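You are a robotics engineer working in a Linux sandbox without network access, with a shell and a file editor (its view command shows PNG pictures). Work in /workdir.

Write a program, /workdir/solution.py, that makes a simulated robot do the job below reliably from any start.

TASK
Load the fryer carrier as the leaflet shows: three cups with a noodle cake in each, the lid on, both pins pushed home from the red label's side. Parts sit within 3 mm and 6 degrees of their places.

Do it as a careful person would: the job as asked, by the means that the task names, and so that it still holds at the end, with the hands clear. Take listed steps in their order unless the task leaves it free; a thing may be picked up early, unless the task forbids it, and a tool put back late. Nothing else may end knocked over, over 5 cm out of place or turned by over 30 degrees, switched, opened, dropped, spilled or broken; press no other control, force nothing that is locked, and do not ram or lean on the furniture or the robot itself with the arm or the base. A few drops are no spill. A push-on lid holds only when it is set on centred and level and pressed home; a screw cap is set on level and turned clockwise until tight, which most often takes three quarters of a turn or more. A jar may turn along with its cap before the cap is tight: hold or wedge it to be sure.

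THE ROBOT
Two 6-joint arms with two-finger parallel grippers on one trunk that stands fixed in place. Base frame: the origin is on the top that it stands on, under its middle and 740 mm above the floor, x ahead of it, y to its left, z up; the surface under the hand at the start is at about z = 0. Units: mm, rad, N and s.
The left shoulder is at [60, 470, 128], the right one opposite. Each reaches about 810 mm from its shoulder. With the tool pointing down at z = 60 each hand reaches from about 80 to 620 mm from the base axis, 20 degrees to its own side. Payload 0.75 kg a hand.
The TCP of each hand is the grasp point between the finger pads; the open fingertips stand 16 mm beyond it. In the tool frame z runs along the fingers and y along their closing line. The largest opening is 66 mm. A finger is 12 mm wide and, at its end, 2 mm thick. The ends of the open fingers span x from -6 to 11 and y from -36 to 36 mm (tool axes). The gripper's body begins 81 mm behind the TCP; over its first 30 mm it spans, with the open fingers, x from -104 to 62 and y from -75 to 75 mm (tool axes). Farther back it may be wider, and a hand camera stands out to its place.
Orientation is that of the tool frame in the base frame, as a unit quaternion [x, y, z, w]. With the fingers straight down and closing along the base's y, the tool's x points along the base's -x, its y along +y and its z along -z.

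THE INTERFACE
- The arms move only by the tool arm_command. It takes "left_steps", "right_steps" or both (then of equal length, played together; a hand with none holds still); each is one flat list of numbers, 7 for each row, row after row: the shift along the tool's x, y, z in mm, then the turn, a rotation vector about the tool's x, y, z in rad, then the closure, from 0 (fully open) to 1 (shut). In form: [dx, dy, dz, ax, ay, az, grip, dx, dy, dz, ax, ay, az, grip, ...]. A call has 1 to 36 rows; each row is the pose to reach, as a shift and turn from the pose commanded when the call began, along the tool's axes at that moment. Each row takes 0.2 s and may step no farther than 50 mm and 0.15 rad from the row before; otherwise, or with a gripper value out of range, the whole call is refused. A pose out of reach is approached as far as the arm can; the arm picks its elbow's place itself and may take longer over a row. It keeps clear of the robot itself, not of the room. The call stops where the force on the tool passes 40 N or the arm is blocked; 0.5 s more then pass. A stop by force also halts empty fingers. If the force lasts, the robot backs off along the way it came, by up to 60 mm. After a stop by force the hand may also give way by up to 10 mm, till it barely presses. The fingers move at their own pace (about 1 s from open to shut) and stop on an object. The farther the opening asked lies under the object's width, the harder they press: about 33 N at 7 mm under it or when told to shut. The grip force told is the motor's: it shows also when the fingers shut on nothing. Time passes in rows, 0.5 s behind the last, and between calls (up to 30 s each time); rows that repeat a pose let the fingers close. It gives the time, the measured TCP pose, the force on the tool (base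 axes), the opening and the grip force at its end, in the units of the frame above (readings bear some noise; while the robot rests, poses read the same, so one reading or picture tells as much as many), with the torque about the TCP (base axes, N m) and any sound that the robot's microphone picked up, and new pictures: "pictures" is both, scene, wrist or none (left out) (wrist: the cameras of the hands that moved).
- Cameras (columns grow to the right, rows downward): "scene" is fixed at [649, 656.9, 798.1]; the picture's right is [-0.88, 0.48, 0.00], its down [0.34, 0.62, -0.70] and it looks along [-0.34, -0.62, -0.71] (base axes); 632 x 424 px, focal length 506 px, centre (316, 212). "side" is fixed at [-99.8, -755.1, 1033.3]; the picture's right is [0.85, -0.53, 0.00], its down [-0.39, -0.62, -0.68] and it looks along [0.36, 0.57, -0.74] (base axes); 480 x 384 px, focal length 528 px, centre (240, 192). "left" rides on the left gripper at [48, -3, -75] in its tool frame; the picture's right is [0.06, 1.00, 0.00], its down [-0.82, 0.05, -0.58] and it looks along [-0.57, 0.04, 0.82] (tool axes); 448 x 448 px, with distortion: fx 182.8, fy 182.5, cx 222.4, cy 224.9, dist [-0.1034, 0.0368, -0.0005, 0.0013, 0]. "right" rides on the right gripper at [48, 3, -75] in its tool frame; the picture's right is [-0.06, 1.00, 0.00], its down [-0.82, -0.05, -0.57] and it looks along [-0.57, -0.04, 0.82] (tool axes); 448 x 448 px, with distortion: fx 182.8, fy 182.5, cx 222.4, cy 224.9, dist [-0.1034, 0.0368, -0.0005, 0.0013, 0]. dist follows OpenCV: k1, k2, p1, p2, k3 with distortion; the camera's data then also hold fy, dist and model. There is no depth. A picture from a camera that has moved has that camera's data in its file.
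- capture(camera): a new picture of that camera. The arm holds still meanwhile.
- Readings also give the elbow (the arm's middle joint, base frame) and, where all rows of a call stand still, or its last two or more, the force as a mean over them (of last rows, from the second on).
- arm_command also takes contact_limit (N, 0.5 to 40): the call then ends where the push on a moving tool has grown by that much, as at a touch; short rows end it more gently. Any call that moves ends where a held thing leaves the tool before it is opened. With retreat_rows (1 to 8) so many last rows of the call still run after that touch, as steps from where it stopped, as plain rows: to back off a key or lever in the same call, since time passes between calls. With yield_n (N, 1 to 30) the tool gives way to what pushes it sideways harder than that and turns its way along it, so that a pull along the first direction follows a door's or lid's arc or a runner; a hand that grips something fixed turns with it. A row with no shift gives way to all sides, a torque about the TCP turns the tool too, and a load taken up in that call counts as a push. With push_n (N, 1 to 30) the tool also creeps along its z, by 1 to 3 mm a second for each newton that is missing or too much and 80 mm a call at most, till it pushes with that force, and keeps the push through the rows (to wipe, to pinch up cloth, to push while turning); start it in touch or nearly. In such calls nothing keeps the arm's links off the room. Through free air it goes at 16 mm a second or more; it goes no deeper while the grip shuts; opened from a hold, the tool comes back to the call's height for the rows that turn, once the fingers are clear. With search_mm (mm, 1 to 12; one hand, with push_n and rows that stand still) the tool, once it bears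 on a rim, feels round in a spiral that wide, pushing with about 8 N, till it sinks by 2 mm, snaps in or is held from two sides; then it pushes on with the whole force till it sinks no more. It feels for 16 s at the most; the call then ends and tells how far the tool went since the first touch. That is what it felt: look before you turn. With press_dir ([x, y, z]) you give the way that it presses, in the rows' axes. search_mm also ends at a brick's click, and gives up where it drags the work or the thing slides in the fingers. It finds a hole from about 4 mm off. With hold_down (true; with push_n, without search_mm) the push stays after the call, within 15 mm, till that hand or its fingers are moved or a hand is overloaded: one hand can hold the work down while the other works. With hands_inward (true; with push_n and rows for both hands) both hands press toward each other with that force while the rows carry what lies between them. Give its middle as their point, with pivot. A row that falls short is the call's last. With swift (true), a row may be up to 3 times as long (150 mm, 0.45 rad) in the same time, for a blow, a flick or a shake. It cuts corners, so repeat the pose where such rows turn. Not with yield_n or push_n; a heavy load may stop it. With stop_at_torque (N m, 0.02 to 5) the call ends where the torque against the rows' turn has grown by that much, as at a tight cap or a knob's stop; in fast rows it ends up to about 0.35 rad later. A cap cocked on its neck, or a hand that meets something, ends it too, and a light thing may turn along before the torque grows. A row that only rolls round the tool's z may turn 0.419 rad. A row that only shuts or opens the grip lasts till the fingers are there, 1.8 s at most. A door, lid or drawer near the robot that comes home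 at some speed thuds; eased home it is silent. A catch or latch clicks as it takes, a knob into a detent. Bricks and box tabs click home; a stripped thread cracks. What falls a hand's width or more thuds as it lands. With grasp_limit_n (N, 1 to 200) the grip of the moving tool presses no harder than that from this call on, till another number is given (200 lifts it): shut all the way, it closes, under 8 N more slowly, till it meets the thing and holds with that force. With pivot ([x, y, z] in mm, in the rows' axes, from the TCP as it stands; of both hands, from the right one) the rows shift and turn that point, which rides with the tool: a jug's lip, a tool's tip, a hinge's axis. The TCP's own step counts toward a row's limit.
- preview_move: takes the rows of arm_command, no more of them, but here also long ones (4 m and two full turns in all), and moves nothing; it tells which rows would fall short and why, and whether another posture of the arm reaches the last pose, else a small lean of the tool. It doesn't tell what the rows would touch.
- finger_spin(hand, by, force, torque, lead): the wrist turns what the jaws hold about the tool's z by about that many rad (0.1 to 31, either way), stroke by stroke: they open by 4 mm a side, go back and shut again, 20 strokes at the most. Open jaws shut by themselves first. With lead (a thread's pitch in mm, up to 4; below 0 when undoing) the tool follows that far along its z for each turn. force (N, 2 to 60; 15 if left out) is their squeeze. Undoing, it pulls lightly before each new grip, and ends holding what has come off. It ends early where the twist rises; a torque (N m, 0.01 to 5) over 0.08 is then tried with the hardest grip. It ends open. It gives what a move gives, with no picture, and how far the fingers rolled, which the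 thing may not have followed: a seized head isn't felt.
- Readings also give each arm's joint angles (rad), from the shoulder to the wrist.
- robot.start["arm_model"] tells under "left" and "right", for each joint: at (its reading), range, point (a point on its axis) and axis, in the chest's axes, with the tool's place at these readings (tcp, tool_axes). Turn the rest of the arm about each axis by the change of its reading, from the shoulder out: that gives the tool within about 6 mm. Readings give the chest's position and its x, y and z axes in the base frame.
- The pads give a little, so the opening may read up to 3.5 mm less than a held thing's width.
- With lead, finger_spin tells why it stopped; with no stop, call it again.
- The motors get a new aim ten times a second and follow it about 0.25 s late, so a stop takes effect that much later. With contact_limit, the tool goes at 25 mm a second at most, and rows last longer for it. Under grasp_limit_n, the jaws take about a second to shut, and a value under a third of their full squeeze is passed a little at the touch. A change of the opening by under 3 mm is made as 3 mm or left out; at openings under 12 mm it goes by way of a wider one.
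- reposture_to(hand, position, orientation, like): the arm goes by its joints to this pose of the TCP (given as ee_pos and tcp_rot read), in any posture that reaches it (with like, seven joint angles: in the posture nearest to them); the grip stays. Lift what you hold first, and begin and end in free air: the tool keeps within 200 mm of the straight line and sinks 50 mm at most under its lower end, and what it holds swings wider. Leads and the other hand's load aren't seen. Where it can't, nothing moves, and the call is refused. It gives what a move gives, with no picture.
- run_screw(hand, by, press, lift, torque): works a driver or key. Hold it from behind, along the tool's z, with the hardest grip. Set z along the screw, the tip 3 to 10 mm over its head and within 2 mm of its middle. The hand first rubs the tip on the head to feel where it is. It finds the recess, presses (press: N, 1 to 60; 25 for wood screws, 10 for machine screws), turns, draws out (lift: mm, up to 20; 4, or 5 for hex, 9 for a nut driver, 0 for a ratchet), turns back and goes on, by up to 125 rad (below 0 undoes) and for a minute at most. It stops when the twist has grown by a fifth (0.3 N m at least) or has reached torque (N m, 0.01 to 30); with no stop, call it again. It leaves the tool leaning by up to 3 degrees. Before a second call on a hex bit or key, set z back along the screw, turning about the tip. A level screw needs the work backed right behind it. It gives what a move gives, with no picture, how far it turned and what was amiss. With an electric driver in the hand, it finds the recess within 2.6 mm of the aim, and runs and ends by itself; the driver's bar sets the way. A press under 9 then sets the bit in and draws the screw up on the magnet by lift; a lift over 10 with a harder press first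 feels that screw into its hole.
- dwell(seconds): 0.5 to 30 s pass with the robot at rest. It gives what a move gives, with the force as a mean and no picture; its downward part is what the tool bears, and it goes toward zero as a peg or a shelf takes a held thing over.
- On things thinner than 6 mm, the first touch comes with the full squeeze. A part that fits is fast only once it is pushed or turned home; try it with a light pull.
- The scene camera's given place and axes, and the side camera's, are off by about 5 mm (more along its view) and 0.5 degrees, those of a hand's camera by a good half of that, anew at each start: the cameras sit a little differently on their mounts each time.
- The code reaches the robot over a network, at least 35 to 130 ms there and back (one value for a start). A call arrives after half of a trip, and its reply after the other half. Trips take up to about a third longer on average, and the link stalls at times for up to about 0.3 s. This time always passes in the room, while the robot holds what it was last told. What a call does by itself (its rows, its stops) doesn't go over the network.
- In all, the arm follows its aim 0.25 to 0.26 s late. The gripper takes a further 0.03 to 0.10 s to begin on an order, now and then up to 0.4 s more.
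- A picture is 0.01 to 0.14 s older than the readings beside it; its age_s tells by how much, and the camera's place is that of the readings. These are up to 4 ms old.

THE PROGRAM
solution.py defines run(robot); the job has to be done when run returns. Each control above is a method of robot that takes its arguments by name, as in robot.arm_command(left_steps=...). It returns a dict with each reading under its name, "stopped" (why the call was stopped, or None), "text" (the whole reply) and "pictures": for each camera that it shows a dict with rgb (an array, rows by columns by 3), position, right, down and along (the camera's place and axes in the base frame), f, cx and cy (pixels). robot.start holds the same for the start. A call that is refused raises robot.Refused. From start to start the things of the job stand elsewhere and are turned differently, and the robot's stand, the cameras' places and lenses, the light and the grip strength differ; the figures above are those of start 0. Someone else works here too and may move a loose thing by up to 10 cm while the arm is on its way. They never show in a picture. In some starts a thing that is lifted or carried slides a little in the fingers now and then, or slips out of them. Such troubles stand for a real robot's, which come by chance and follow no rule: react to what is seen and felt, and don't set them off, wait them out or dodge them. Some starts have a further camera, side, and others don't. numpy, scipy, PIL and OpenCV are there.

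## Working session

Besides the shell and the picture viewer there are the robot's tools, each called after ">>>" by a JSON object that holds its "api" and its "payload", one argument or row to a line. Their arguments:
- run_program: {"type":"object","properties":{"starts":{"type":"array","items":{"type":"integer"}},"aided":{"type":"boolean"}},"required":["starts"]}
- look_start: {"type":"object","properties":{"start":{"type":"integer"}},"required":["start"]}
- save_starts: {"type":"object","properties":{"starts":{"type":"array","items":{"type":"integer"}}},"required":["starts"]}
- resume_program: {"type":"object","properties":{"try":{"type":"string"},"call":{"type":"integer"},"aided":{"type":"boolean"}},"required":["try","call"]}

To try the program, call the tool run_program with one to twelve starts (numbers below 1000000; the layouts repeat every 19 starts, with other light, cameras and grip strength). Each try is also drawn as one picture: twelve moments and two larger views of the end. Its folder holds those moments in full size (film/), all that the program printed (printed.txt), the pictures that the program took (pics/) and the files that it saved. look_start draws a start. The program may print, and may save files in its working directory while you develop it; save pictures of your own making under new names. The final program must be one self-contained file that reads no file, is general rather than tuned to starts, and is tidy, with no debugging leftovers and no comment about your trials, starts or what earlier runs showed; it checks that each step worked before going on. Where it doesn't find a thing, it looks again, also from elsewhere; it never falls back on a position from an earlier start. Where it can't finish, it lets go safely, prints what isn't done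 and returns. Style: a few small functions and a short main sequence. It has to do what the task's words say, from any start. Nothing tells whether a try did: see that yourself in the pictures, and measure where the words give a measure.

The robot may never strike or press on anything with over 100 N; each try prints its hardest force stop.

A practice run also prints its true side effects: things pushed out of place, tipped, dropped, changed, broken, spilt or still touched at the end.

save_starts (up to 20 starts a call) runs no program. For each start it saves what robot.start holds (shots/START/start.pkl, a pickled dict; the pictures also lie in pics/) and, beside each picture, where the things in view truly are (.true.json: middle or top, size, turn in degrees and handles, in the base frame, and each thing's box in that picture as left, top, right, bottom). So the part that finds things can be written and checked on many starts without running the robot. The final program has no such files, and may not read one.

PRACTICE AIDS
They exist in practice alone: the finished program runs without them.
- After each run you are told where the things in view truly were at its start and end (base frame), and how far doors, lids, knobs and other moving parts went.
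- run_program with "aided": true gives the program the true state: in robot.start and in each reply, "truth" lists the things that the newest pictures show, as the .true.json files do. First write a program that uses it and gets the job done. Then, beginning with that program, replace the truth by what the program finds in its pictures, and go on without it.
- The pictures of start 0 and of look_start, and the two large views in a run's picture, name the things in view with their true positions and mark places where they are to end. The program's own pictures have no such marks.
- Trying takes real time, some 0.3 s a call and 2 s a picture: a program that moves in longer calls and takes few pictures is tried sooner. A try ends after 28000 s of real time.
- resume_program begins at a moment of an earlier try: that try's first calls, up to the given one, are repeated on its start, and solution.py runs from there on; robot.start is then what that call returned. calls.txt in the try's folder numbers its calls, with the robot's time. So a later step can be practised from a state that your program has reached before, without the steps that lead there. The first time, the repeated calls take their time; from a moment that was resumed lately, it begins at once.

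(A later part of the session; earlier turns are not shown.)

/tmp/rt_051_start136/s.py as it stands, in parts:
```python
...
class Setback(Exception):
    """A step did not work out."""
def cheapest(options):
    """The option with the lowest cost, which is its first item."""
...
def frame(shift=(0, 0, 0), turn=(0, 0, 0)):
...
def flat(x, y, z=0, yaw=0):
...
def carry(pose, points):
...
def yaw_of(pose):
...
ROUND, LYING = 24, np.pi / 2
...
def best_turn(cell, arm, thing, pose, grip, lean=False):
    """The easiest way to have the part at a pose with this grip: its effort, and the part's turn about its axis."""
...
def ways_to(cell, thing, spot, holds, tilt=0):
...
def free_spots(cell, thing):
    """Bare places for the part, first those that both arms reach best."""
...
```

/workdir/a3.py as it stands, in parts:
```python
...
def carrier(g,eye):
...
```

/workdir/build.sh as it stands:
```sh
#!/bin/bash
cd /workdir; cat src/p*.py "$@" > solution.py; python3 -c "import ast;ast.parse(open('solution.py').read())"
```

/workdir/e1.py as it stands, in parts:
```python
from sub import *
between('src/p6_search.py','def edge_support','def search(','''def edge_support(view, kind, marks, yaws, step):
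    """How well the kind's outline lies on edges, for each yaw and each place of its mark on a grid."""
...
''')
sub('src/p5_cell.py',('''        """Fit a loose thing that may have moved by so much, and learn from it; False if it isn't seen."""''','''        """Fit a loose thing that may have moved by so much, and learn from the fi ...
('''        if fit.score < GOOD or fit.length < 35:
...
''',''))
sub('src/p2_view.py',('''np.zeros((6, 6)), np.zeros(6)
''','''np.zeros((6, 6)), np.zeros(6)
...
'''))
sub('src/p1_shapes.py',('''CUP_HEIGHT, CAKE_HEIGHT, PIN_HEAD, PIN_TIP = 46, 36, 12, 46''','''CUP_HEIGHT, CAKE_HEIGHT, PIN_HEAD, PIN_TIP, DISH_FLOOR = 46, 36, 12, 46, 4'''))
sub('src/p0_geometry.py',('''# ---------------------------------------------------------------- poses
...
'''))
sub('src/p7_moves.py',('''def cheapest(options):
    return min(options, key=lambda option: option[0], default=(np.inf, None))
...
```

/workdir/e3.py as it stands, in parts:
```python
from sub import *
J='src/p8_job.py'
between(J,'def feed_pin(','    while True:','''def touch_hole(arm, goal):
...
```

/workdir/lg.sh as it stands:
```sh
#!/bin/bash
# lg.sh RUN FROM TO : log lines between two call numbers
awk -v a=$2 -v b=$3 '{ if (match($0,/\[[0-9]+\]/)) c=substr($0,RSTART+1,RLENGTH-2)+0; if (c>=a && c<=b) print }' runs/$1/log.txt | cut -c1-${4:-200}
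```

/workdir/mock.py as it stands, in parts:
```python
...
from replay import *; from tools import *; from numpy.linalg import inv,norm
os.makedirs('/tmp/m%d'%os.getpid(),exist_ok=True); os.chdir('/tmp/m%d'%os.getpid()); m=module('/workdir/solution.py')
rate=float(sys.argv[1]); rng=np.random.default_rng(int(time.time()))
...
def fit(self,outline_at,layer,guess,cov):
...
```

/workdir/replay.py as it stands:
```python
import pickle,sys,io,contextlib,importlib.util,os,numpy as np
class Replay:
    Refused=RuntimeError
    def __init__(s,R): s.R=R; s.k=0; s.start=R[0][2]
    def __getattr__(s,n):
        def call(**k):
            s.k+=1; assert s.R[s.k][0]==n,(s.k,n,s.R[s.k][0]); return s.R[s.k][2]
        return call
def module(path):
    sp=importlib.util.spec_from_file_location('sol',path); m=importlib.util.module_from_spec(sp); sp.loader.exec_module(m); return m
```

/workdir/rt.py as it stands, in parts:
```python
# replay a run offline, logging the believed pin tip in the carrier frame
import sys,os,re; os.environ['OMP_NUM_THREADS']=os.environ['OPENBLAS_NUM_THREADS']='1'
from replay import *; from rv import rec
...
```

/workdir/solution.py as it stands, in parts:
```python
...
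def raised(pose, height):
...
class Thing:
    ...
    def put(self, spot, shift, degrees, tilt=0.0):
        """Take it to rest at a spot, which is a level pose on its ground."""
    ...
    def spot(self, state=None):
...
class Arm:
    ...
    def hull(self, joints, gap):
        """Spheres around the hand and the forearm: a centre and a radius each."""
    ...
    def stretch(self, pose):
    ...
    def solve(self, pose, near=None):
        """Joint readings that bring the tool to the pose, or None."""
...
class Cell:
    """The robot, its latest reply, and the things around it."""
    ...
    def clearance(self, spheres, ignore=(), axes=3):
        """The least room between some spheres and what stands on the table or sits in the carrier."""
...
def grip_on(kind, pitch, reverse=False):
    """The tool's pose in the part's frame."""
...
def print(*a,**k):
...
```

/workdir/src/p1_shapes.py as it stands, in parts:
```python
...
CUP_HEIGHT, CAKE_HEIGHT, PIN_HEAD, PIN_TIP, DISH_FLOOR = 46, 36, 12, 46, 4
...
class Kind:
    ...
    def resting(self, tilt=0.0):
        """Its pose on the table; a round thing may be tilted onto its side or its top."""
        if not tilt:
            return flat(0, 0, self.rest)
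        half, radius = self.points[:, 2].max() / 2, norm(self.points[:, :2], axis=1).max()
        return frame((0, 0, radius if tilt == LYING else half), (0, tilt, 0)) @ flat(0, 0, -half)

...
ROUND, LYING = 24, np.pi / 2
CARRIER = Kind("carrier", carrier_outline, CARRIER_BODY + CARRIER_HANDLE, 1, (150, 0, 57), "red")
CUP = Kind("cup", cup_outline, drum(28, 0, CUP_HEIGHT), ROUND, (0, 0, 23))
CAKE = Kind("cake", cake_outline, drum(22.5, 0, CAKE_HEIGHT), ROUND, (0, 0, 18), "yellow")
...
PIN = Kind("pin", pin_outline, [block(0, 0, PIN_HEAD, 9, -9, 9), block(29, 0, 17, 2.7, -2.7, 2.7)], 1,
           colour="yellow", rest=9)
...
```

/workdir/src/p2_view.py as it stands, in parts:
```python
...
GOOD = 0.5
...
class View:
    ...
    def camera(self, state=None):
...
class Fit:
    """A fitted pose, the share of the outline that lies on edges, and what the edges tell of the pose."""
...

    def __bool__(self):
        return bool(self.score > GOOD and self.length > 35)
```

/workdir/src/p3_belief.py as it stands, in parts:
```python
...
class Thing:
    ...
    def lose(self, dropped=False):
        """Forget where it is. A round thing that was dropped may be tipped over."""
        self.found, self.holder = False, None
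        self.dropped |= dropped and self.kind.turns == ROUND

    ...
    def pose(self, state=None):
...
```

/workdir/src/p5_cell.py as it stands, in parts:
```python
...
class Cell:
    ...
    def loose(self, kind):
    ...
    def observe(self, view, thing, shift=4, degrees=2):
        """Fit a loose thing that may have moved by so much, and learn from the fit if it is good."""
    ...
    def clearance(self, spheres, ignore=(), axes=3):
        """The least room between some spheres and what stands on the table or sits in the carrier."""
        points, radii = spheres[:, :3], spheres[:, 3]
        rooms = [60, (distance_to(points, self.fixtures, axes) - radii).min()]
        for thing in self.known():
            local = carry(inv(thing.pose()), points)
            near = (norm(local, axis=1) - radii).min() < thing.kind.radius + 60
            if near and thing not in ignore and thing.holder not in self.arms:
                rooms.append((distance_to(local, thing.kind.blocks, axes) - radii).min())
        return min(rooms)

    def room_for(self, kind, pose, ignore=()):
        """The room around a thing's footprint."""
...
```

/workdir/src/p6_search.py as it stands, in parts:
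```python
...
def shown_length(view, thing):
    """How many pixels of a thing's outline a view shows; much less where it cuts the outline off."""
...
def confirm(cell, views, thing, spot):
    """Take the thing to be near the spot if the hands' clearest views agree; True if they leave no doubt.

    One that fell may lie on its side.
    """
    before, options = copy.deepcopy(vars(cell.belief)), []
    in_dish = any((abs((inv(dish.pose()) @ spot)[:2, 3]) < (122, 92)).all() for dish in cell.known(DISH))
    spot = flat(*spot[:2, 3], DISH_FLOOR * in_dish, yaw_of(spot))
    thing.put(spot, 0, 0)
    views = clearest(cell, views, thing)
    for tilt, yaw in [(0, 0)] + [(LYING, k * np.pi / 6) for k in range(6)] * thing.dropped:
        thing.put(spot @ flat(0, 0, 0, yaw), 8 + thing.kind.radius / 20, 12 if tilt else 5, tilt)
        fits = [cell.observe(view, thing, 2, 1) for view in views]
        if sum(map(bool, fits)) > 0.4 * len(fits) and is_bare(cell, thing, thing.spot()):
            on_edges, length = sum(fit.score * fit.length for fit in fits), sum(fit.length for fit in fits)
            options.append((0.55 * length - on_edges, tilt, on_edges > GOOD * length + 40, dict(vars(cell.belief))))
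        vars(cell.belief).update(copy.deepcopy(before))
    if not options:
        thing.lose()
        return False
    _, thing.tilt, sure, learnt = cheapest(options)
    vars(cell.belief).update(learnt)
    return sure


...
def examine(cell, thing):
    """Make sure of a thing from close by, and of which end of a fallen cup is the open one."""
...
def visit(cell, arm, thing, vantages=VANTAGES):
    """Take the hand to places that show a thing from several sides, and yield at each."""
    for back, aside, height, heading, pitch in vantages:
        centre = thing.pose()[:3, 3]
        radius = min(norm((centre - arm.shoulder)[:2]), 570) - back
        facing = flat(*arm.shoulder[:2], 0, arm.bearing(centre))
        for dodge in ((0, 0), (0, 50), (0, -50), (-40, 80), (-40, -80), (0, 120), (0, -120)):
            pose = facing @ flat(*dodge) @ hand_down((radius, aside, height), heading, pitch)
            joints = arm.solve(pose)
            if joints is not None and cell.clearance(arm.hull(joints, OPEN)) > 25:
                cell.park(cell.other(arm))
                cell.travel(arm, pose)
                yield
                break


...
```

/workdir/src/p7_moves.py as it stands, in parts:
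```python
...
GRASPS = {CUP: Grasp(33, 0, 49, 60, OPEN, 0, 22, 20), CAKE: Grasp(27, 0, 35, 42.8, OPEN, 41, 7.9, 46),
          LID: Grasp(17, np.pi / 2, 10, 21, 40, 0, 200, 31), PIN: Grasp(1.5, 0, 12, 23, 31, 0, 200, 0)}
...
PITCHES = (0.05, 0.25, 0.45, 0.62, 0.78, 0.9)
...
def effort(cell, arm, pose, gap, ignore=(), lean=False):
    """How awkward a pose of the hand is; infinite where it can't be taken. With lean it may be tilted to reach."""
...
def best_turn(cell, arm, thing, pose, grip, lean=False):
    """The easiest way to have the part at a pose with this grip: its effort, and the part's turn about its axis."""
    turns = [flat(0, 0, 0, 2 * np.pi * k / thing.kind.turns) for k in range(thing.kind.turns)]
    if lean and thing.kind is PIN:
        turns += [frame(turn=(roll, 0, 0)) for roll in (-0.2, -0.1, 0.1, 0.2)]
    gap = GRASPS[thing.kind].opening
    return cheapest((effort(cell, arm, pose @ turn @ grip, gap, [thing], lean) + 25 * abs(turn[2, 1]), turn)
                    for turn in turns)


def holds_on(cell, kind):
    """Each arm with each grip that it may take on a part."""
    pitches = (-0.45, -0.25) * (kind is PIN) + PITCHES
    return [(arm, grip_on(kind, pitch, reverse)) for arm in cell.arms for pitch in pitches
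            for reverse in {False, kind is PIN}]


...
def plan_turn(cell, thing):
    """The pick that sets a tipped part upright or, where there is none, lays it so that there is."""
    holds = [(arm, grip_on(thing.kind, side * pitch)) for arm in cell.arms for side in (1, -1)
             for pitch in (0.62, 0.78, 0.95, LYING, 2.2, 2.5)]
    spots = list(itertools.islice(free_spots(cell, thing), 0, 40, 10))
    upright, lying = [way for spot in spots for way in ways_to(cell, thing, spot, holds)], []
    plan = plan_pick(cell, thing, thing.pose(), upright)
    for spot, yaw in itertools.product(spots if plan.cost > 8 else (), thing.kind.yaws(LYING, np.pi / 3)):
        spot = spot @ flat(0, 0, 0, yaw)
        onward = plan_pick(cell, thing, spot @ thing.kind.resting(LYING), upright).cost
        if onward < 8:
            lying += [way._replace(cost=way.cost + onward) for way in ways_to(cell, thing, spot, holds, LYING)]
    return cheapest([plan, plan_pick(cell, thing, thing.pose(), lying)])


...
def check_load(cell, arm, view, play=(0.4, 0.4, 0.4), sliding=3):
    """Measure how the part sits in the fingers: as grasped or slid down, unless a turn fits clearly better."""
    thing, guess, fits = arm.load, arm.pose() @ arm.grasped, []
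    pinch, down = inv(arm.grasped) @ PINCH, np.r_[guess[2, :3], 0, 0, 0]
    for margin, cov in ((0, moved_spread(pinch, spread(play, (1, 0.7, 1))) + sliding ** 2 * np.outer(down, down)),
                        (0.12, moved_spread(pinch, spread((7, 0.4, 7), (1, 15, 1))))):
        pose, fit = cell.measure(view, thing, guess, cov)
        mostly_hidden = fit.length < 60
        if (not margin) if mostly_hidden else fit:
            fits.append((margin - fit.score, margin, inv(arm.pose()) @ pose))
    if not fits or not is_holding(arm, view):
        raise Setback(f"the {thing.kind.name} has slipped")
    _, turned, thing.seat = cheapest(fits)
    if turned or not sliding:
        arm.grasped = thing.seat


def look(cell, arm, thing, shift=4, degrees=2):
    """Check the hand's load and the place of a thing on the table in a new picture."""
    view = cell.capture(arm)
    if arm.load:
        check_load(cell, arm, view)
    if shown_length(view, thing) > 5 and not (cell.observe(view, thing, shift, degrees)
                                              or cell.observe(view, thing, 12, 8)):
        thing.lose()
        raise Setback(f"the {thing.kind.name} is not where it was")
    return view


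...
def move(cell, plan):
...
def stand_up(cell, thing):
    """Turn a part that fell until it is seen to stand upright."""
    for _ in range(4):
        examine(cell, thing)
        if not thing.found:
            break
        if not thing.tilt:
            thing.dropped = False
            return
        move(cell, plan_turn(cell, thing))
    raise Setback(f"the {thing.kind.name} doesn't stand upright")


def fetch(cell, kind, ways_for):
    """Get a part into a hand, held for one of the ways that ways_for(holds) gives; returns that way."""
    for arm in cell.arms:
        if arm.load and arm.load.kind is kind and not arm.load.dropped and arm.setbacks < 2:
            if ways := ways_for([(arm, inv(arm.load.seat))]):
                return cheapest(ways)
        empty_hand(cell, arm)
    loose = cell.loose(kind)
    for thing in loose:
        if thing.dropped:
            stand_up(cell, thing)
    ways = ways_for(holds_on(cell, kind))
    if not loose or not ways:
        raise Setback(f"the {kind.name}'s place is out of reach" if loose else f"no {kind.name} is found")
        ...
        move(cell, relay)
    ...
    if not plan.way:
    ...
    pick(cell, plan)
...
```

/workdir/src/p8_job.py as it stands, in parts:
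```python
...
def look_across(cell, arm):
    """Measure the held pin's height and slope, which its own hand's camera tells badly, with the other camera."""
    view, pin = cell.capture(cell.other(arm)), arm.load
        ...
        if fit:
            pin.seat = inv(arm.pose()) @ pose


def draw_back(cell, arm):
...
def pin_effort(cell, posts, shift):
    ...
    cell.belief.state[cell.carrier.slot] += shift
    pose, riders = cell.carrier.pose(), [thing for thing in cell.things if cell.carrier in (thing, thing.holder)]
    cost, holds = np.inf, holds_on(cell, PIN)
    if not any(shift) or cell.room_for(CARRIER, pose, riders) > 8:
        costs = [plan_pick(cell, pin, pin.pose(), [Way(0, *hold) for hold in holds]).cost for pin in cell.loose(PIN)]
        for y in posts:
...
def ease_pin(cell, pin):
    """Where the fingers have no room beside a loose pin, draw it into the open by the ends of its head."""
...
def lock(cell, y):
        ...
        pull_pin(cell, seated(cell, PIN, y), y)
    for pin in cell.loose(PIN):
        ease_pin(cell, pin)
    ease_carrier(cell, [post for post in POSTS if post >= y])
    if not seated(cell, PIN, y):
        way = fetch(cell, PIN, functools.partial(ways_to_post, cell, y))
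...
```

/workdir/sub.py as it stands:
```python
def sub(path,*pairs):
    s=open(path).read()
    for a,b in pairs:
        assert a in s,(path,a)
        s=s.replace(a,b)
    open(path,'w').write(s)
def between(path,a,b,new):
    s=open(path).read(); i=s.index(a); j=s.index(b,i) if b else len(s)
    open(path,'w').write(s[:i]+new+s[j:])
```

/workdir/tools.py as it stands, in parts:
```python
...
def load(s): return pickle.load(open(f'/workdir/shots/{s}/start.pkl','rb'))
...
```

```bash
cd /workdir && python3 - <<'E'
from sub import *
sub('src/p7_moves.py',
('''    if shown_length(view, thing) > 5 and not (cell.observe(view, thing, shift, degrees)
                                              or cell.observe(view, thing, 12, 8)):
        thing.lose()
''','''    fit = cell.observe(view, thing, shift, degrees) if shown_length(view, thing) > 5 else Fit(None)
    if not (fit or fit.mostly_hidden or cell.observe(view, thing, 12, 8)):
        thing.lose()
'''),
('''        mostly_hidden = fit.length < 60
        if (not margin) if mostly_hidden else fit:
''','''        if (not margin) if fit.mostly_hidden else fit:
'''),
('''        turns += [frame(turn=(roll, 0, 0)) for roll in (-0.2, -0.1, 0.1, 0.2)]
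    gap = GRASPS[thing.kind].opening
    return cheapest((effort(cell, arm, pose @ turn @ grip, gap, [thing], lean) + 25 * abs(turn[2, 1]), turn)
                    for turn in turns)
''','''        rolls = np.arange(1, 8) * np.pi / 4 if thing.tilt else (-0.2, -0.1, 0.1, 0.2)
        turns += [frame(turn=(roll, 0, 0)) for roll in rolls]
    gap, skew = GRASPS[thing.kind].opening, 0 if thing.tilt else 25
    return cheapest((effort(cell, arm, pose @ turn @ grip, gap, [thing], lean) + skew * abs(turn[2, 1]), turn)
                    for turn in turns)
'''),
('''    """Turn a part that fell until it is seen to stand upright."""
    for _ in range(4):
        examine(cell, thing)
        if not thing.found:
            break
        if not thing.tilt:
            thing.dropped = False
            return
        move(cell, plan_turn(cell, thing))
    raise Setback(f"the {thing.kind.name} doesn't stand upright")
''','''    """Turn a part that fell until it is seen to be the right way up."""
    for _ in range(4):
        if thing.dropped:
            examine(cell, thing)
        if not thing.found:
            break
        if not thing.tilt:
            thing.dropped = False
            return
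        move(cell, plan_turn(cell, thing))
    raise Setback(f"the {thing.kind.name} is not the right way up")
'''),
('''    for thing in loose:
        if thing.dropped:
            stand_up(cell, thing)
''','''    for thing in loose:
        stand_up(cell, thing)
'''))
sub('src/p2_view.py',('''    def __bool__(self):
        return bool(self.score > GOOD and self.length > 35)
''','''    def __bool__(self):
        return bool(self.score > GOOD and self.length > 35)

    @property
    def mostly_hidden(self):
        return self.length < 60
'''))
sub('src/p5_cell.py',("thing.holder not in self.arms:","thing.holder not in (*self.arms, *ignore):"))
sub('src/p3_belief.py',('''        """Forget where it is. A round thing that was dropped may be tipped over."""''','''        """Forget where it is. A small thing that was dropped may be tipped over."""'''),
("dropped and self.kind.turns == ROUND","dropped and self.kind in (CUP, CAKE, PIN)"))
sub('src/p1_shapes.py',('''        """Its pose on the table; a round thing may be tilted onto its side or its top."""
        if not tilt:
            return flat(0, 0, self.rest)
''','''        """Its pose on the table; a round thing may be tilted onto its side or its top, a pin onto its head."""
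        if not tilt:
            return flat(0, 0, self.rest)
        if self is PIN:
            return frame((0, 0, PIN_HEAD), (0, -tilt, 0))
'''))
sub('src/p6_search.py',("        radius = min(norm((centre - arm.shoulder)[:2]), 570) - back\n","        radius = max(min(norm((centre - arm.shoulder)[:2]), 570) - back, 170)\n"),
("    One that fell may lie on its side.","    One that fell may have tipped over."))
sub('src/p8_job.py',
('''    """Measure the held pin's height and slope, which its own hand's camera tells badly, with the other camera."""''','''    """Measure with the other hand's camera whether the held pin droops, which its own camera tells badly."""'''),
('''        if fit:
            pin.seat = inv(arm.pose()) @ pose
''','''        if fit and 0.025 < (pin.pose() - pose)[2, 0] < 0.15:
            pin.seat = inv(arm.pose()) @ pose
'''),
('''    pose, riders = cell.carrier.pose(), [thing for thing in cell.things if cell.carrier in (thing, thing.holder)]
    cost, holds = np.inf, holds_on(cell, PIN)
    if not any(shift) or cell.room_for(CARRIER, pose, riders) > 8:
''','''    pose, cost, holds = cell.carrier.pose(), np.inf, holds_on(cell, PIN)
    if not any(shift) or cell.room_for(CARRIER, pose, [cell.carrier]) > 8:
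'''),
('''    for pin in cell.loose(PIN):
        ease_pin(cell, pin)
''','''    for pin in cell.loose(PIN):
        stand_up(cell, pin)
        ease_pin(cell, pin)
'''))
E
./build.sh dev.py && python3 mock.py 0 3; grep -E "Setback|Done|PICK" runs/052_start145/log.txt | cut -c1-120 | head -40; grep -E "Setback|Done|PICK|call " runs/052_start148/log.txt | cut -c1-100 | head -50; ./lg.sh 052_start145 380 400; ./lg.sh 052_start148 320 332
```

```text
[262] Not done: centring a cake in its cup
3 calls 492 38s DONE 
Done: finding the parts
PICK [60] cup left cost 1.7 [110.3 152.6  43.3] pitch 0.25 [ 1.4 -0.1  2.3 -0.   0.7  0.1]
Done: cup 1
PICK [86] cup left cost 1.4 [233.9 369.9  43.1] pitch 0.05 [ 0.5 -0.3  2.6  0.1  0.9 -0.6]
Setback: the left arm stopped in row 7 (left hand): the held thing left the tool; the commanded pose is now the measured
PICK [114] cup left cost 1.4 [241.1 378.3  43.1] pitch 0.05 [ 0.5 -0.3  2.5 -0.   0.9  1.5]
Done: cup 2
PICK [139] cup left cost 1.2 [235.  265.2  43.1] pitch 0.05 [ 0.9 -0.1  2.4  0.   0.9  0.3]
Done: cup 3
PICK [166] cake right cost 2.2 [ 352.2 -231.7   41.1] pitch 0.05 [0.7 0.2 2.  0.  0.9 0.2]
Done: cake 1
PICK [194] cake right cost 3.4 [ 221.4 -213.8   41.3] pitch 0.25 [ 1.1 -0.1  2.4 -0.1  0.6  0.4]
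Done: cake 2
PICK [238] cake right cost 4.7 [ 277.2 -301.7   40.6] pitch 0.62 [ 0.2  0.1  2.3  0.7  1.  -2.3]
Done: cake 3
PICK [266] lid left cost 1.9 [572.4 291.7  27.3] pitch 0.25 [ 0.4  0.6  1.4 -0.1  1.   0.4]
Done: lid
PICK [304] pin right cost 10.4 [129.   32.4  20.8] pitch 0.25 [ 1.3  0.6  1.3  0.3  1.2 -1.7]
Done: pin 1
PICK [379] pin left cost 9.2 [149.7 258.7  20.6] pitch 0.05 [ 1.1 -0.2  2.5  0.   0.8 -0.2]
Setback: the left arm stopped in row 8 (left hand): the held thing left the tool; the commanded pose is now the measured
Setback: no pin is found
Setback: no pin is found
Setback: no pin is found
Setback: no pin is found
Setback: the left arm stopped in row 10 (left hand): the arm was blocked (arm near the robot's body); the commanded pose
Setback: the pin is not where it was
Setback: no pin is found
Done: finding the parts
   call 60 cpu 40 rier(377,37,43|-90,0)
PICK [60] cup left cost 1.6 [147.1 136.3  43.3] pitch 0.25 [ 1.3  0.   2.2  0.   0.6 -0. ]
Done: cup 1
   call 85 cpu 44 rier(377,36,43|-90,0) cup(303,-33,31|108,0)
PICK [85] cup left cost 1.3 [ 24.7 243.3  43.1] pitch 0.05 [ 1.7 -0.2  2.5  0.   0.8  0.1]
Done: cup 2
   call 111 cpu 48 rier(377,36,43|-90,0) cup(303,-33,31|108,0) cup(304,36,31|-30,0)
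PICK [111] cup left cost 3.4 [175.  379.5  43.3] pitch 0.25 [ 0.8 -0.3  2.6 -0.1  1.1  2.9]
Done: cup 3
   call 139 cpu 51 rier(377,36,43|-90,0) cup(303,-33,31|108,0) cup(304,36,31|-30,0) cup(304,104,31|1
PICK [139] cake right cost 1.9 [ 322.  -289.4   41.1] pitch 0.05 [ 0.6  0.1  2.2 -0.   0.9 -0.8]
Done: cake 1
   call 167 cpu 55 rier(377,36,43|-90,0) cup(302,-32,31|108,0) cup(304,36,31|-30,0) cake(301,-32,30|
PICK [167] cake right cost 2.9 [ 397.4 -227.3   41.3] pitch 0.25 [ 0.6  0.2  2.   0.   0.7 -0.2]
Done: cake 2
   call 224 cpu 62 rier(377,36,43|-90,0) cup(302,-32,31|108,0) cup(303,36,31|-32,0) cake(301,-32,30|
PICK [224] cake right cost 4.3 [ 270.3 -210.    40.6] pitch 0.62 [ 0.6  0.2  2.1  0.6  1.1 -2.2]
Done: cake 3
   call 267 cpu 67 rier(377,36,43|-90,0) cup(302,-32,31|108,0) cake(302,103,30|-158,0) cup(303,36,31
PICK [267] lid left cost 1.3 [466.3 369.9  27.1] pitch 0.05 [ 0.3  0.4  1.8 -0.   1.   1.3]
Done: lid
   call 304 cpu 70 rier(377,36,43|-90,0) cup(302,-32,31|108,0) cake(302,103,30|-158,0) cup(303,36,31
PICK [304] pin right cost 12.2 [99.8  3.6 18.4] pitch 0.45 [1.4 0.8 1.  0.2 1.7 0.5]
Setback: the carrier is not where it was
Setback: the carrier is not found
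Setback: the carrier is not found
Setback: the carrier is not found
  fit 248 [384] obse pin 0.75 len 163 moved [ 0.2 -1.3  0. ] [-0.   0.  -1.3] at [149.3 259.3   9. ]
  fit 249 [386] obse pin 0.77 len 244 moved [-0.2  0.5  0.3] [-0.   0.  -0.3] at [149.  260.8   9.3]
  settle True 1 [ 0.4  0.9 -0.4] [-0.1  0.1  0.5]
  lower [389] True 2 [ 0.1  1.1 -0.7] [ 0.3 -0.2  0.3] [2.4, 0.8, 5.8]
  settle True 0 [ 0.1  1.1 -0.7] [ 0.3 -0.2  0.3]
  fingers [390] left 0 17.6 24.1
  fit 250 [391] meas pin 0.75 len 205 moved [ 0.  -0.2  0.2] [ 0.2 -0.1  0.4] at [149.2 260.3   9.2]
  fit 251 [391] meas pin 0.75 len 204 moved [ 0.  -0.1  0.4] [1.2 0.2 0.5] at [149.2 260.3   9.4]
  load [391] pin ref [-0.2 -0.  -0.2] [-0.2  0.1 -0.4]
   [394] ['heard: thud', 'stopped in row 8 (left hand): the held thing left the tool; the commanded pose is now the measured one']
Setback: the left arm stopped in row 8 (left hand): the held thing left the tool; the commanded pose is now the measured one
  fit 177 [320] obse carrier 0.67 len 527 moved [-1.4 -1.  -0.3] [-0.1 -0.1  0.5] at [302.7  35.7  -0.3]
  fingers [321] left 0 0.0 15.6
  settle True 1 [ 0.7  0.2 -0.3] [-0.   0.   0.2]
  lower [325] True 2 [-0.2 -0.8  1. ] [-0.2  0.1 -0.3] [0.0, -0.1, 4.9]
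  fit 178 [328] meas pin 0.70 len 284 moved [0.2 0.1 0.8] [-0.1 -0.7  0. ] at [240.1 -76.4 154.8]
  fit 179 [328] meas pin 0.71 len 289 moved [ 0.5  0.1 -0.2] [-0.2 -3.5  0. ] at [240.4 -76.4 153.9]
  load [328] pin  [ 0.2  0.  -0.7] [ 0.1 -0.6  0. ]
  fit 180 [328] obse carrier 0.79 len 34 moved [-0.4  1.  -0. ] [-0.  0.  0.] at [303.7  37.6  -0. ]
  fit 181 [328] obse carrier 0.79 len 34 moved [-0.7  1.  -0. ] [-0.   0.   0.2] at [303.4  37.6  -0. ]
Setback: the carrier is not where it was
```

```bash
cd /workdir && echo "052_start145 394" > resume.txt && ./build.sh dev.py
```

```text
(no output)
```

>>> {"api": "resume_program", "payload": {
  "try": "052_start145",
  "call": 394,
  "aided": true
}}

```text
start 145: the program ran to its end; ended at 718 s after 0 calls; force stops 0; side effects: none; picture: runs/053_start145/film.png
truly, at the start (base frame, mm): fryer carrier middle [359.0, 68.0, 43.0], turned -86.0 degrees; perforated steel cup middle [109.0, 152.0, 23.0], turned 174.0 degrees; small noodle cake middle [224.0, -212.0, 22.0], turned -97.0 degrees; perforated steel cup middle [228.0, 372.0, 23.0], turned -13.0 degrees; small noodle cake middle [278.0, -295.0, 22.0], turned -57.0 degrees; perforated steel cup middle [230.0, 267.0, 23.0], turned -157.0 degrees; small noodle cake middle [353.0, -229.0, 22.0], turned -17.0 degrees; carrier lid middle [569.0, 297.0, 16.0], turned 3.0 degrees; brass locking pin middle [151.0, 244.0, 9.0], turned -164.0 degrees; brass locking pin middle [112.0, 36.0, 9.0], turned 80.0 degrees; white cake dish middle [283.0, -257.0, 8.0], turned -97.0 degrees; leaflet middle [616.0, -128.0, 133.0], turned -89.0 degrees
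truly, at the end (base frame, mm): fryer carrier middle [357.0, 67.0, 43.0], turned -87.0 degrees; perforated steel cup middle [286.0, -6.0, 31.0], turned -164.0 degrees; perforated steel cup middle [283.0, 62.0, 31.0], turned -113.0 degrees; small noodle cake middle [277.0, 130.0, 30.0], turned -129.0 degrees; perforated steel cup middle [278.0, 131.0, 31.0], turned 176.0 degrees; small noodle cake middle [287.0, -5.0, 30.0], turned -1.0 degrees; carrier lid middle [283.0, 63.0, 70.0], turned -87.0 degrees; brass locking pin middle [120.0, 367.0, 29.0], turned -122.0 degrees; brass locking pin middle [286.0, -49.0, 67.0], turned -87.0 degrees; white cake dish middle [283.0, -257.0, 8.0], turned -97.0 degrees
[98] Setback: the left arm stopped in row 7 (left hand): the held thing left the tool; the commanded pose is now the measured one
[339] CRASH AssertionError: ('desync', 340)
```

```bash
cd /workdir && ./build.sh dev.py && sed -i 's/if fit and 0.025 < (pin.pose() - pose)\[2, 0\] < 0.15:/if fit and (QUIET[0] or 0.025 < (pin.pose() - pose)[2, 0] < 0.15):/' solution.py && grep -n "QUIET\[0\] or 0.025" solution.py
```

```text
1696:        if fit and (QUIET[0] or 0.025 < (pin.pose() - pose)[2, 0] < 0.15):
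```

>>> {"api": "resume_program", "payload": {
  "try": "052_start145",
  "call": 394,
  "aided": true
}}

```text
start 145: the program ran to its end; ended at 1033 s after 130 calls; force stops 0; side effects: none; picture: runs/054_start145/film.png
truly, at the start (base frame, mm): fryer carrier middle [359.0, 68.0, 43.0], turned -86.0 degrees; perforated steel cup middle [109.0, 152.0, 23.0], turned 174.0 degrees; small noodle cake middle [224.0, -212.0, 22.0], turned -97.0 degrees; perforated steel cup middle [228.0, 372.0, 23.0], turned -13.0 degrees; small noodle cake middle [278.0, -295.0, 22.0], turned -57.0 degrees; perforated steel cup middle [230.0, 267.0, 23.0], turned -157.0 degrees; small noodle cake middle [353.0, -229.0, 22.0], turned -17.0 degrees; carrier lid middle [569.0, 297.0, 16.0], turned 3.0 degrees; brass locking pin middle [151.0, 244.0, 9.0], turned -164.0 degrees; brass locking pin middle [112.0, 36.0, 9.0], turned 80.0 degrees; white cake dish middle [283.0, -257.0, 8.0], turned -97.0 degrees; leaflet middle [616.0, -128.0, 133.0], turned -89.0 degrees
truly, at the end (base frame, mm): fryer carrier middle [357.0, 67.0, 43.0], turned -87.0 degrees; perforated steel cup middle [286.0, -6.0, 31.0], turned -164.0 degrees; perforated steel cup middle [283.0, 62.0, 31.0], turned -113.0 degrees; perforated steel cup middle [278.0, 131.0, 31.0], turned 176.0 degrees; carrier lid middle [283.0, 63.0, 70.0], turned -87.0 degrees; brass locking pin middle [120.0, 367.0, 29.0], turned -122.0 degrees; brass locking pin middle [286.0, -49.0, 67.0], turned -87.0 degrees; white cake dish middle [283.0, -257.0, 8.0], turned -97.0 degrees
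[98] Setback: the left arm stopped in row 7 (left hand): the held thing left the tool; the commanded pose is now the measured one
[394] Setback: the left arm stopped in row 8 (left hand): the held thing left the tool; the commanded pose is now the measured one
[448] Setback: no way to move the pin
[462] Setback: no way to move the pin
[476] Setback: no way to move the pin
[490] Setback: no way to move the pin
[504] Setback: no way to move the pin
[519] Setback: no way to move the pin
[522] Not done: pin 2
```

```bash
cd /workdir && ./lg.sh 054_start145 394 450 | grep -v "fit " ; cat > tp.py <<'E'
import sys,os,pickle; os.environ['OMP_NUM_THREADS']='1'
from replay import *; from numpy.linalg import inv,norm
import numpy as np
os.makedirs('/tmp/tp',exist_ok=True); os.chdir('/tmp/tp'); m=module('/workdir/solution.py')
R=pickle.load(open('/workdir/runs/054_start145/rec.pkl','rb'))
class Rb: start=R[0][2]
c=m.Cell(Rb); pin=c.things[-1]
for xy in [(120,367),(135,345),(150,300),(200,200),(300,0),(100,0),(500,300)]:
    pin.put(m.flat(*xy,0,0.3),1,1,m.LYING)
    p=m.plan_turn(c,pin); print(xy,'%.1f'%p.cost, p.way and (p.way.arm.side,p.way.tilt,p.way.spot[:2,3],p.grip[:3,2]))
pin.put(m.flat(120,367,0,0.3),1,1,m.LYING); arm=c.arms[0]
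for pitch in (-0.62,-0.78,-0.95,-1.57):
  for k in range(8):
    pose=pin.pose()@m.frame(turn=(k*np.pi/4,0,0))@m.grip_on(m.PIN,pitch); j=arm.solve(pose)
    print(pitch,k,'%.0f'%arm.stretch(pose),j,j is not None and (arm.solve(m.raised(pose,m.CRUISE-pose[2,3]),j) is not None,'%.1f'%c.clearance(arm.hull(j,31),[pin]),m.effort(c,arm,pose,31,[pin],True)))
E
python3 tp.py
```

```text
CONFIRM [437] pin False  [ 308. -100.] [149.2 260.4] -74  tilt 1.6
CONFIRM [437] pin True sure [116. 364.] [124.3 367.2] -159 err 20.7 -69 tilt 1.6
CONFIRM [448] pin True sure [124.3 367.2] [124.3 367. ] -77 err 20.8 13 tilt 1.6
Setback: no way to move the pin
(120, 367) inf None
(135, 345) inf None
(150, 300) inf None
(200, 200) inf None
(300, 0) inf None
(100, 0) inf None
(500, 300) inf None
-0.62 0 185 [ 2.2  0.1  2.7 -0.6  1.2  2.9] (True, '-6.0', inf)
-0.62 1 255 None False
-0.62 2 288 None False
-0.62 3 279 None False
-0.62 4 230 [ 0.2  0.2  2.6  0.4  1.3 -2.9] (True, '-1.8', inf)
-0.62 5 148 [-0.3  0.   2.8  0.7  1.2 -2.9] (True, '-22.9', inf)
-0.62 6 62 None False
-0.62 7 94 None False
-0.78 0 171 [ 2.1 -0.1  2.8 -0.6  1.1  2.8] (True, '-6.7', inf)
-0.78 1 237 [ 1.6  0.1  2.5 -0.3  1.3  2.9] (True, '2.6', np.float64(11.517687704416213))
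-0.78 2 268 None False
-0.78 3 260 None False
-0.78 4 214 [ 0.3  0.   2.6  0.4  1.2 -2.9] (True, '-0.6', inf)
-0.78 5 137 [-0.2 -0.2  2.9  0.7  1.1 -2.8] (True, '-26.2', inf)
-0.78 6 54 None False
-0.78 7 86 None False
-0.95 0 160 [ 2.  -0.3  2.8 -0.5  1.1  2.6] (True, '-5.3', inf)
-0.95 1 218 [ 1.6 -0.1  2.6 -0.3  1.2  2.8] (True, '2.0', np.float64(19.413269130110695))
-0.95 2 246 None False
-0.95 3 238 None False
-0.95 4 197 [ 0.4 -0.1  2.7  0.4  1.1 -2.8] (True, '-0.1', inf)
-0.95 5 130 [-0.  -0.4  2.9  0.6  1.1 -2.5] (True, '-22.9', inf)
-0.95 6 63 None False
-0.95 7 87 None False
-1.57 0 152 [ 1.  -0.6  2.8  0.   0.9  1.3] (True, '-1.6', inf)
-1.57 1 151 [ 1.  -0.6  2.8  0.   0.9  2.1] (True, '-1.1', inf)
-1.57 2 151 [ 1.  -0.6  2.8  0.   0.9  2.9] (True, '3.7', np.float64(26.902007523718357))
-1.57 3 151 [ 1.  -0.6  2.8  0.   0.9 -2.6] (True, '1.0', np.float64(42.379394499634195))
-1.57 4 152 [ 1.  -0.6  2.8  0.   0.9 -1.8] (True, '-2.1', inf)
-1.57 5 152 [ 1.  -0.6  2.8  0.   0.9 -1. ] (True, '-3.5', inf)
-1.57 6 152 [ 1.  -0.6  2.8  0.   0.9 -0.2] (True, '-3.1', inf)
-1.57 7 152 [ 1.  -0.6  2.8  0.   0.9  0.6] (True, '-3.1', inf)
```

```bash
cd /workdir && python3 - <<'E'
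from sub import *
sub('src/p7_moves.py',('''    holds = [(arm, grip_on(thing.kind, side * pitch)) for arm in cell.arms for side in (1, -1)
             for pitch in (0.62, 0.78, 0.95, LYING, 2.2, 2.5)]
''','''    holds = holds_on(cell, thing.kind, np.outer((1, -1), (0.62, 0.78, 0.95, LYING, 2.2, 2.5)).ravel())
'''),
('''def holds_on(cell, kind):
    """Each arm with each grip that it may take on a part."""
    pitches = (-0.45, -0.25) * (kind is PIN) + PITCHES
''','''def holds_on(cell, kind, pitches=PITCHES):
    """Each arm with each grip that it may take on a part."""
    pitches = (-0.45, -0.25) * (kind is PIN) + tuple(pitches)
'''))
E
./build.sh dev.py; python3 tp.py | head -7
```

```text
(120, 367) inf None
(135, 345) inf None
(150, 300) inf None
(200, 200) inf None
(300, 0) inf None
(100, 0) inf None
(500, 300) inf None
```

```bash
cd /workdir && cat > tp2.py <<'E'
exec(open('/workdir/tp.py').read().split("for xy in")[0])
import itertools
pin.put(m.flat(200,200,0,0.3),1,1,m.LYING)
holds=m.holds_on(c,m.PIN,(0.62,0.78,0.95,-0.62,-0.78,-0.95))
spots=list(itertools.islice(m.free_spots(c,pin),0,40,10))
for s in spots:
    print(s[:2,3],m.yaw_of(s),[(w.arm.side,np.round(w.grip[:3,2],1),np.round(w.grip[0,0],1),'%.1f'%w.cost) for w in m.ways_to(c,pin,s,holds)])
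for arm,g in holds:
    print(arm.side,g[:3,2],g[0,0].round(1),m.best_turn(c,arm,pin,pin.pose(),g,True)[0])
arm=c.arms[0]
for k in range(8):
    pose=pin.pose()@m.frame(turn=(k*np.pi/4,0,0))@m.grip_on(m.PIN,0.78,True); j=arm.solve(pose)
    print(k,'%.0f'%arm.stretch(pose),j,j is not None and (arm.solve(m.raised(pose,m.CRUISE-pose[2,3]),j) is not None,'%.1f'%c.clearance(arm.hull(j,31),[pin]),m.carry(pose,m.HAND_BODY)[:,2].min(),m.effort(c,arm,pose,31,[pin],True)))
E
python3 tp2.py
```

```text
[100.   0.] 0.0 [('left', array([-0.4,  0. , -0.9]), np.float64(-0.9), '1.2'), ('left', array([-0.2,  0. , -1. ]), np.float64(-1.0), '1.1'), ('left', array([-0.6,  0. , -0.8]), np.float64(0.8), '1.8'), ('left', array([-0.7,  0. , -0.7]), np.float64(0.7), '2.4'), ('left', array([-0.6,  0. , -0.8]), np.float64(-0.8), '1.7'), ('right', array([-0.4,  0. , -0.9]), np.float64(-0.9), '1.2'), ('right', array([-0.2,  0. , -1. ]), np.float64(-1.0), '1.1'), ('right', array([-0.6,  0. , -0.8]), np.float64(0.8), '1.8'), ('right', array([-0.7,  0. , -0.7]), np.float64(0.7), '2.4'), ('right', array([-0.6,  0. , -0.8]), np.float64(-0.8), '1.7')]
[130.   0.] 2.356194490192345 [('left', array([ 0.4, -0. , -0.9]), np.float64(0.9), '2.1'), ('left', array([ 0.2, -0. , -1. ]), np.float64(1.0), '0.9'), ('left', array([ 0.6,  0. , -0.8]), np.float64(-0.8), '4.0'), ('right', array([ 0.4, -0. , -0.9]), np.float64(0.9), '1.3'), ('right', array([ 0.2, -0. , -1. ]), np.float64(1.0), '1.0'), ('right', array([ 0.6,  0. , -0.8]), np.float64(-0.8), '1.8'), ('right', array([ 0.7,  0. , -0.7]), np.float64(-0.7), '2.6'), ('right', array([ 0.6, -0. , -0.8]), np.float64(0.8), '1.9')]
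[160.   0.] -2.356194490192345 [('left', array([ 0.4, -0. , -0.9]), np.float64(0.9), '1.3'), ('left', array([ 0.2, -0. , -1. ]), np.float64(1.0), '0.8'), ('left', array([ 0.6,  0. , -0.8]), np.float64(-0.8), '1.8'), ('left', array([ 0.7,  0. , -0.7]), np.float64(-0.7), '2.6'), ('left', array([ 0.6, -0. , -0.8]), np.float64(0.8), '1.9'), ('right', array([ 0.4, -0. , -0.9]), np.float64(0.9), '2.4'), ('right', array([ 0.2, -0. , -1. ]), np.float64(1.0), '1.0')]
[190.   0.] -0.7853981633974485 [('left', array([-0.4,  0. , -0.9]), np.float64(-0.9), '2.7'), ('left', array([ 0.4, -0. , -0.9]), np.float64(0.9), '1.8'), ('left', array([-0.2,  0. , -1. ]), np.float64(-1.0), '1.3'), ('left', array([ 0.2, -0. , -1. ]), np.float64(1.0), '1.6'), ('left', array([ 0.6,  0. , -0.8]), np.float64(-0.8), '2.5'), ('left', array([ 0.7,  0. , -0.7]), np.float64(-0.7), '3.4'), ('left', array([ 0.6, -0. , -0.8]), np.float64(0.8), '2.7'), ('right', array([-0.4,  0. , -0.9]), np.float64(-0.9), '1.3'), ('right', array([ 0.4, -0. , -0.9]), np.float64(0.9), '2.2'), ('right', array([-0.2,  0. , -1. ]), np.float64(-1.0), '0.8'), ('right', array([ 0.2, -0. , -1. ]), np.float64(1.0), '1.2'), ('right', array([ 0.6,  0. , -0.8]), np.float64(-0.8), '3.3'), ('right', array([-0.6,  0. , -0.8]), np.float64(0.8), '1.8'), ('right', array([ 0.7,  0. , -0.7]), np.float64(-0.7), '4.2'), ('right', array([-0.7,  0. , -0.7]), np.float64(0.7), '2.5'), ('right', array([-0.6,  0. , -0.8]), np.float64(-0.8), '1.9'), ('right', array([ 0.6, -0. , -0.8]), np.float64(0.8), '3.1')]
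left [-0.4  0.  -0.9] -0.9 inf
left [ 0.4 -0.  -0.9] 0.9 inf
left [-0.2  0.  -1. ] -1.0 inf
left [ 0.2 -0.  -1. ] 1.0 inf
left [ 0.6  0.  -0.8] -0.8 inf
left [-0.6  0.  -0.8] 0.8 inf
left [ 0.7  0.  -0.7] -0.7 inf
left [-0.7  0.  -0.7] 0.7 inf
left [ 0.8  0.  -0.6] -0.6 inf
left [-0.8  0.  -0.6] 0.6 1.110164825724371
left [-0.6  0.  -0.8] -0.8 inf
left [ 0.6 -0.  -0.8] 0.8 inf
left [-0.7  0.  -0.7] -0.7 2.7350110542167103
left [ 0.7 -0.  -0.7] 0.7 inf
left [-0.8  0.  -0.6] -0.6 2.0287649213889223
left [ 0.8 -0.  -0.6] 0.6 inf
right [-0.4  0.  -0.9] -0.9 inf
right [ 0.4 -0.  -0.9] 0.9 inf
right [-0.2  0.  -1. ] -1.0 inf
right [ 0.2 -0.  -1. ] 1.0 inf
right [ 0.6  0.  -0.8] -0.8 inf
right [-0.6  0.  -0.8] 0.8 inf
right [ 0.7  0.  -0.7] -0.7 inf
right [-0.7  0.  -0.7] 0.7 inf
right [ 0.8  0.  -0.6] -0.6 inf
right [-0.8  0.  -0.6] 0.6 3.788088283069861
right [-0.6  0.  -0.8] -0.8 inf
right [ 0.6 -0.  -0.8] 0.8 inf
right [-0.7  0.  -0.7] -0.7 3.2366384942900206
right [ 0.7 -0.  -0.7] 0.7 inf
right [-0.8  0.  -0.6] -0.6 2.9223293159337063
right [ 0.8 -0.  -0.6] 0.6 inf
0 316 [ 1.6  0.3  2.2 -0.9  1.1 -0.7] (True, '60.0', np.float64(0.2861353489298253), inf)
1 412 [ 1.4  0.5  1.8 -0.4  1.5 -0.5] (True, '60.0', np.float64(0.2861353489298253), inf)
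2 456 [ 1.2  0.6  1.6 -0.1  1.7 -0.1] (True, '60.0', np.float64(0.2861353489298253), inf)
3 439 [0.9 0.6 1.7 0.3 1.6 0.3] (True, '60.0', np.float64(0.28613534892982173), inf)
4 365 [0.7 0.4 2.  0.7 1.3 0.6] (True, '60.0', np.float64(0.28613534892982173), inf)
5 253 [0.6 0.1 2.5 1.2 0.9 0.7] (True, '60.0', np.float64(0.28613534892983594), inf)
6 159 [ 0.9 -0.1  2.8  2.5  0.4  0.4] (True, '31.9', np.float64(0.2861353489298395), inf)
7 201 [ 1.5  0.   2.7 -1.6  0.7 -0.7] (True, '27.5', np.float64(0.2861353489298395), inf)
```

```bash
cd /workdir && sed -i 's/(0.62, 0.78, 0.95, LYING, 2.2, 2.5)/(0.62, 0.72, 0.85, 0.95, LYING, 2.2, 2.5)/' src/p7_moves.py && ./build.sh dev.py && sed -i 's/(120,367),(135,345)/(120,367),(124,367),(135,345)/' tp.py && python3 tp.py | head -8
```

```text
(120, 367) 5.9 ('left', 0, array([100.,   0.]), array([-0.8,  0.7,  0. ]))
(124, 367) 4.8 ('left', 0, array([100.,   0.]), array([-0.8,  0.7,  0. ]))
(135, 345) 4.8 ('left', 0, array([100.,   0.]), array([-0.8,  0.7,  0. ]))
(150, 300) 4.8 ('left', 0, array([100.,   0.]), array([-0.8,  0.7,  0. ]))
(200, 200) 4.8 ('left', 0, array([100.,   0.]), array([-0.8,  0.7,  0. ]))
(300, 0) 5.5 ('left', 0, array([100.,   0.]), array([-0.7,  0. , -0.8]))
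(100, 0) 5.5 ('left', 0, array([100.,   0.]), array([-0.7,  0. ,  0.8]))
(500, 300) 5.4 ('left', 0, array([100.,   0.]), array([-0.8, -0.5,  0.5]))
```

```bash
cd /workdir && sed -i 's/if fit and 0.025 < (pin.pose() - pose)\[2, 0\] < 0.15:/if fit and (QUIET[0] or 0.025 < (pin.pose() - pose)[2, 0] < 0.15):/' solution.py && grep -c "QUIET\[0\] or 0.025" solution.py
```

```text
1
```

>>> {"api": "resume_program", "payload": {
  "try": "052_start145",
  "call": 394,
  "aided": true
}}

```text
start 145: the program ran to its end; ended at 1203 s after 263 calls; force stops 0; side effects: none; picture: runs/055_start145/film.png
truly, at the start (base frame, mm): fryer carrier middle [359.0, 68.0, 43.0], turned -86.0 degrees; perforated steel cup middle [109.0, 152.0, 23.0], turned 174.0 degrees; small noodle cake middle [224.0, -212.0, 22.0], turned -97.0 degrees; perforated steel cup middle [228.0, 372.0, 23.0], turned -13.0 degrees; small noodle cake middle [278.0, -295.0, 22.0], turned -57.0 degrees; perforated steel cup middle [230.0, 267.0, 23.0], turned -157.0 degrees; small noodle cake middle [353.0, -229.0, 22.0], turned -17.0 degrees; carrier lid middle [569.0, 297.0, 16.0], turned 3.0 degrees; brass locking pin middle [151.0, 244.0, 9.0], turned -164.0 degrees; brass locking pin middle [112.0, 36.0, 9.0], turned 80.0 degrees; white cake dish middle [283.0, -257.0, 8.0], turned -97.0 degrees; leaflet middle [616.0, -128.0, 133.0], turned -89.0 degrees
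truly, at the end (base frame, mm): fryer carrier middle [357.0, 67.0, 43.0], turned -87.0 degrees; perforated steel cup middle [286.0, -6.0, 31.0], turned -164.0 degrees; perforated steel cup middle [283.0, 62.0, 31.0], turned -113.0 degrees; perforated steel cup middle [278.0, 131.0, 31.0], turned 176.0 degrees; carrier lid middle [283.0, 63.0, 70.0], turned -87.0 degrees; brass locking pin middle [120.0, 367.0, 29.0], turned -122.0 degrees; brass locking pin middle [286.0, -49.0, 67.0], turned -87.0 degrees; white cake dish middle [283.0, -257.0, 8.0], turned -97.0 degrees
[98] Setback: the left arm stopped in row 7 (left hand): the held thing left the tool; the commanded pose is now the measured one
[394] Setback: the left arm stopped in row 8 (left hand): the held thing left the tool; the commanded pose is now the measured one
[480] Setback: the hand doesn't get down to the pin
[514] Setback: the hand doesn't get down to the pin
[547] Setback: the hand doesn't get down to the pin
[582] Setback: the hand doesn't get down to the pin
[615] Setback: the hand doesn't get down to the pin
[651] Setback: the hand doesn't get down to the pin
[656] Not done: pin 2
```

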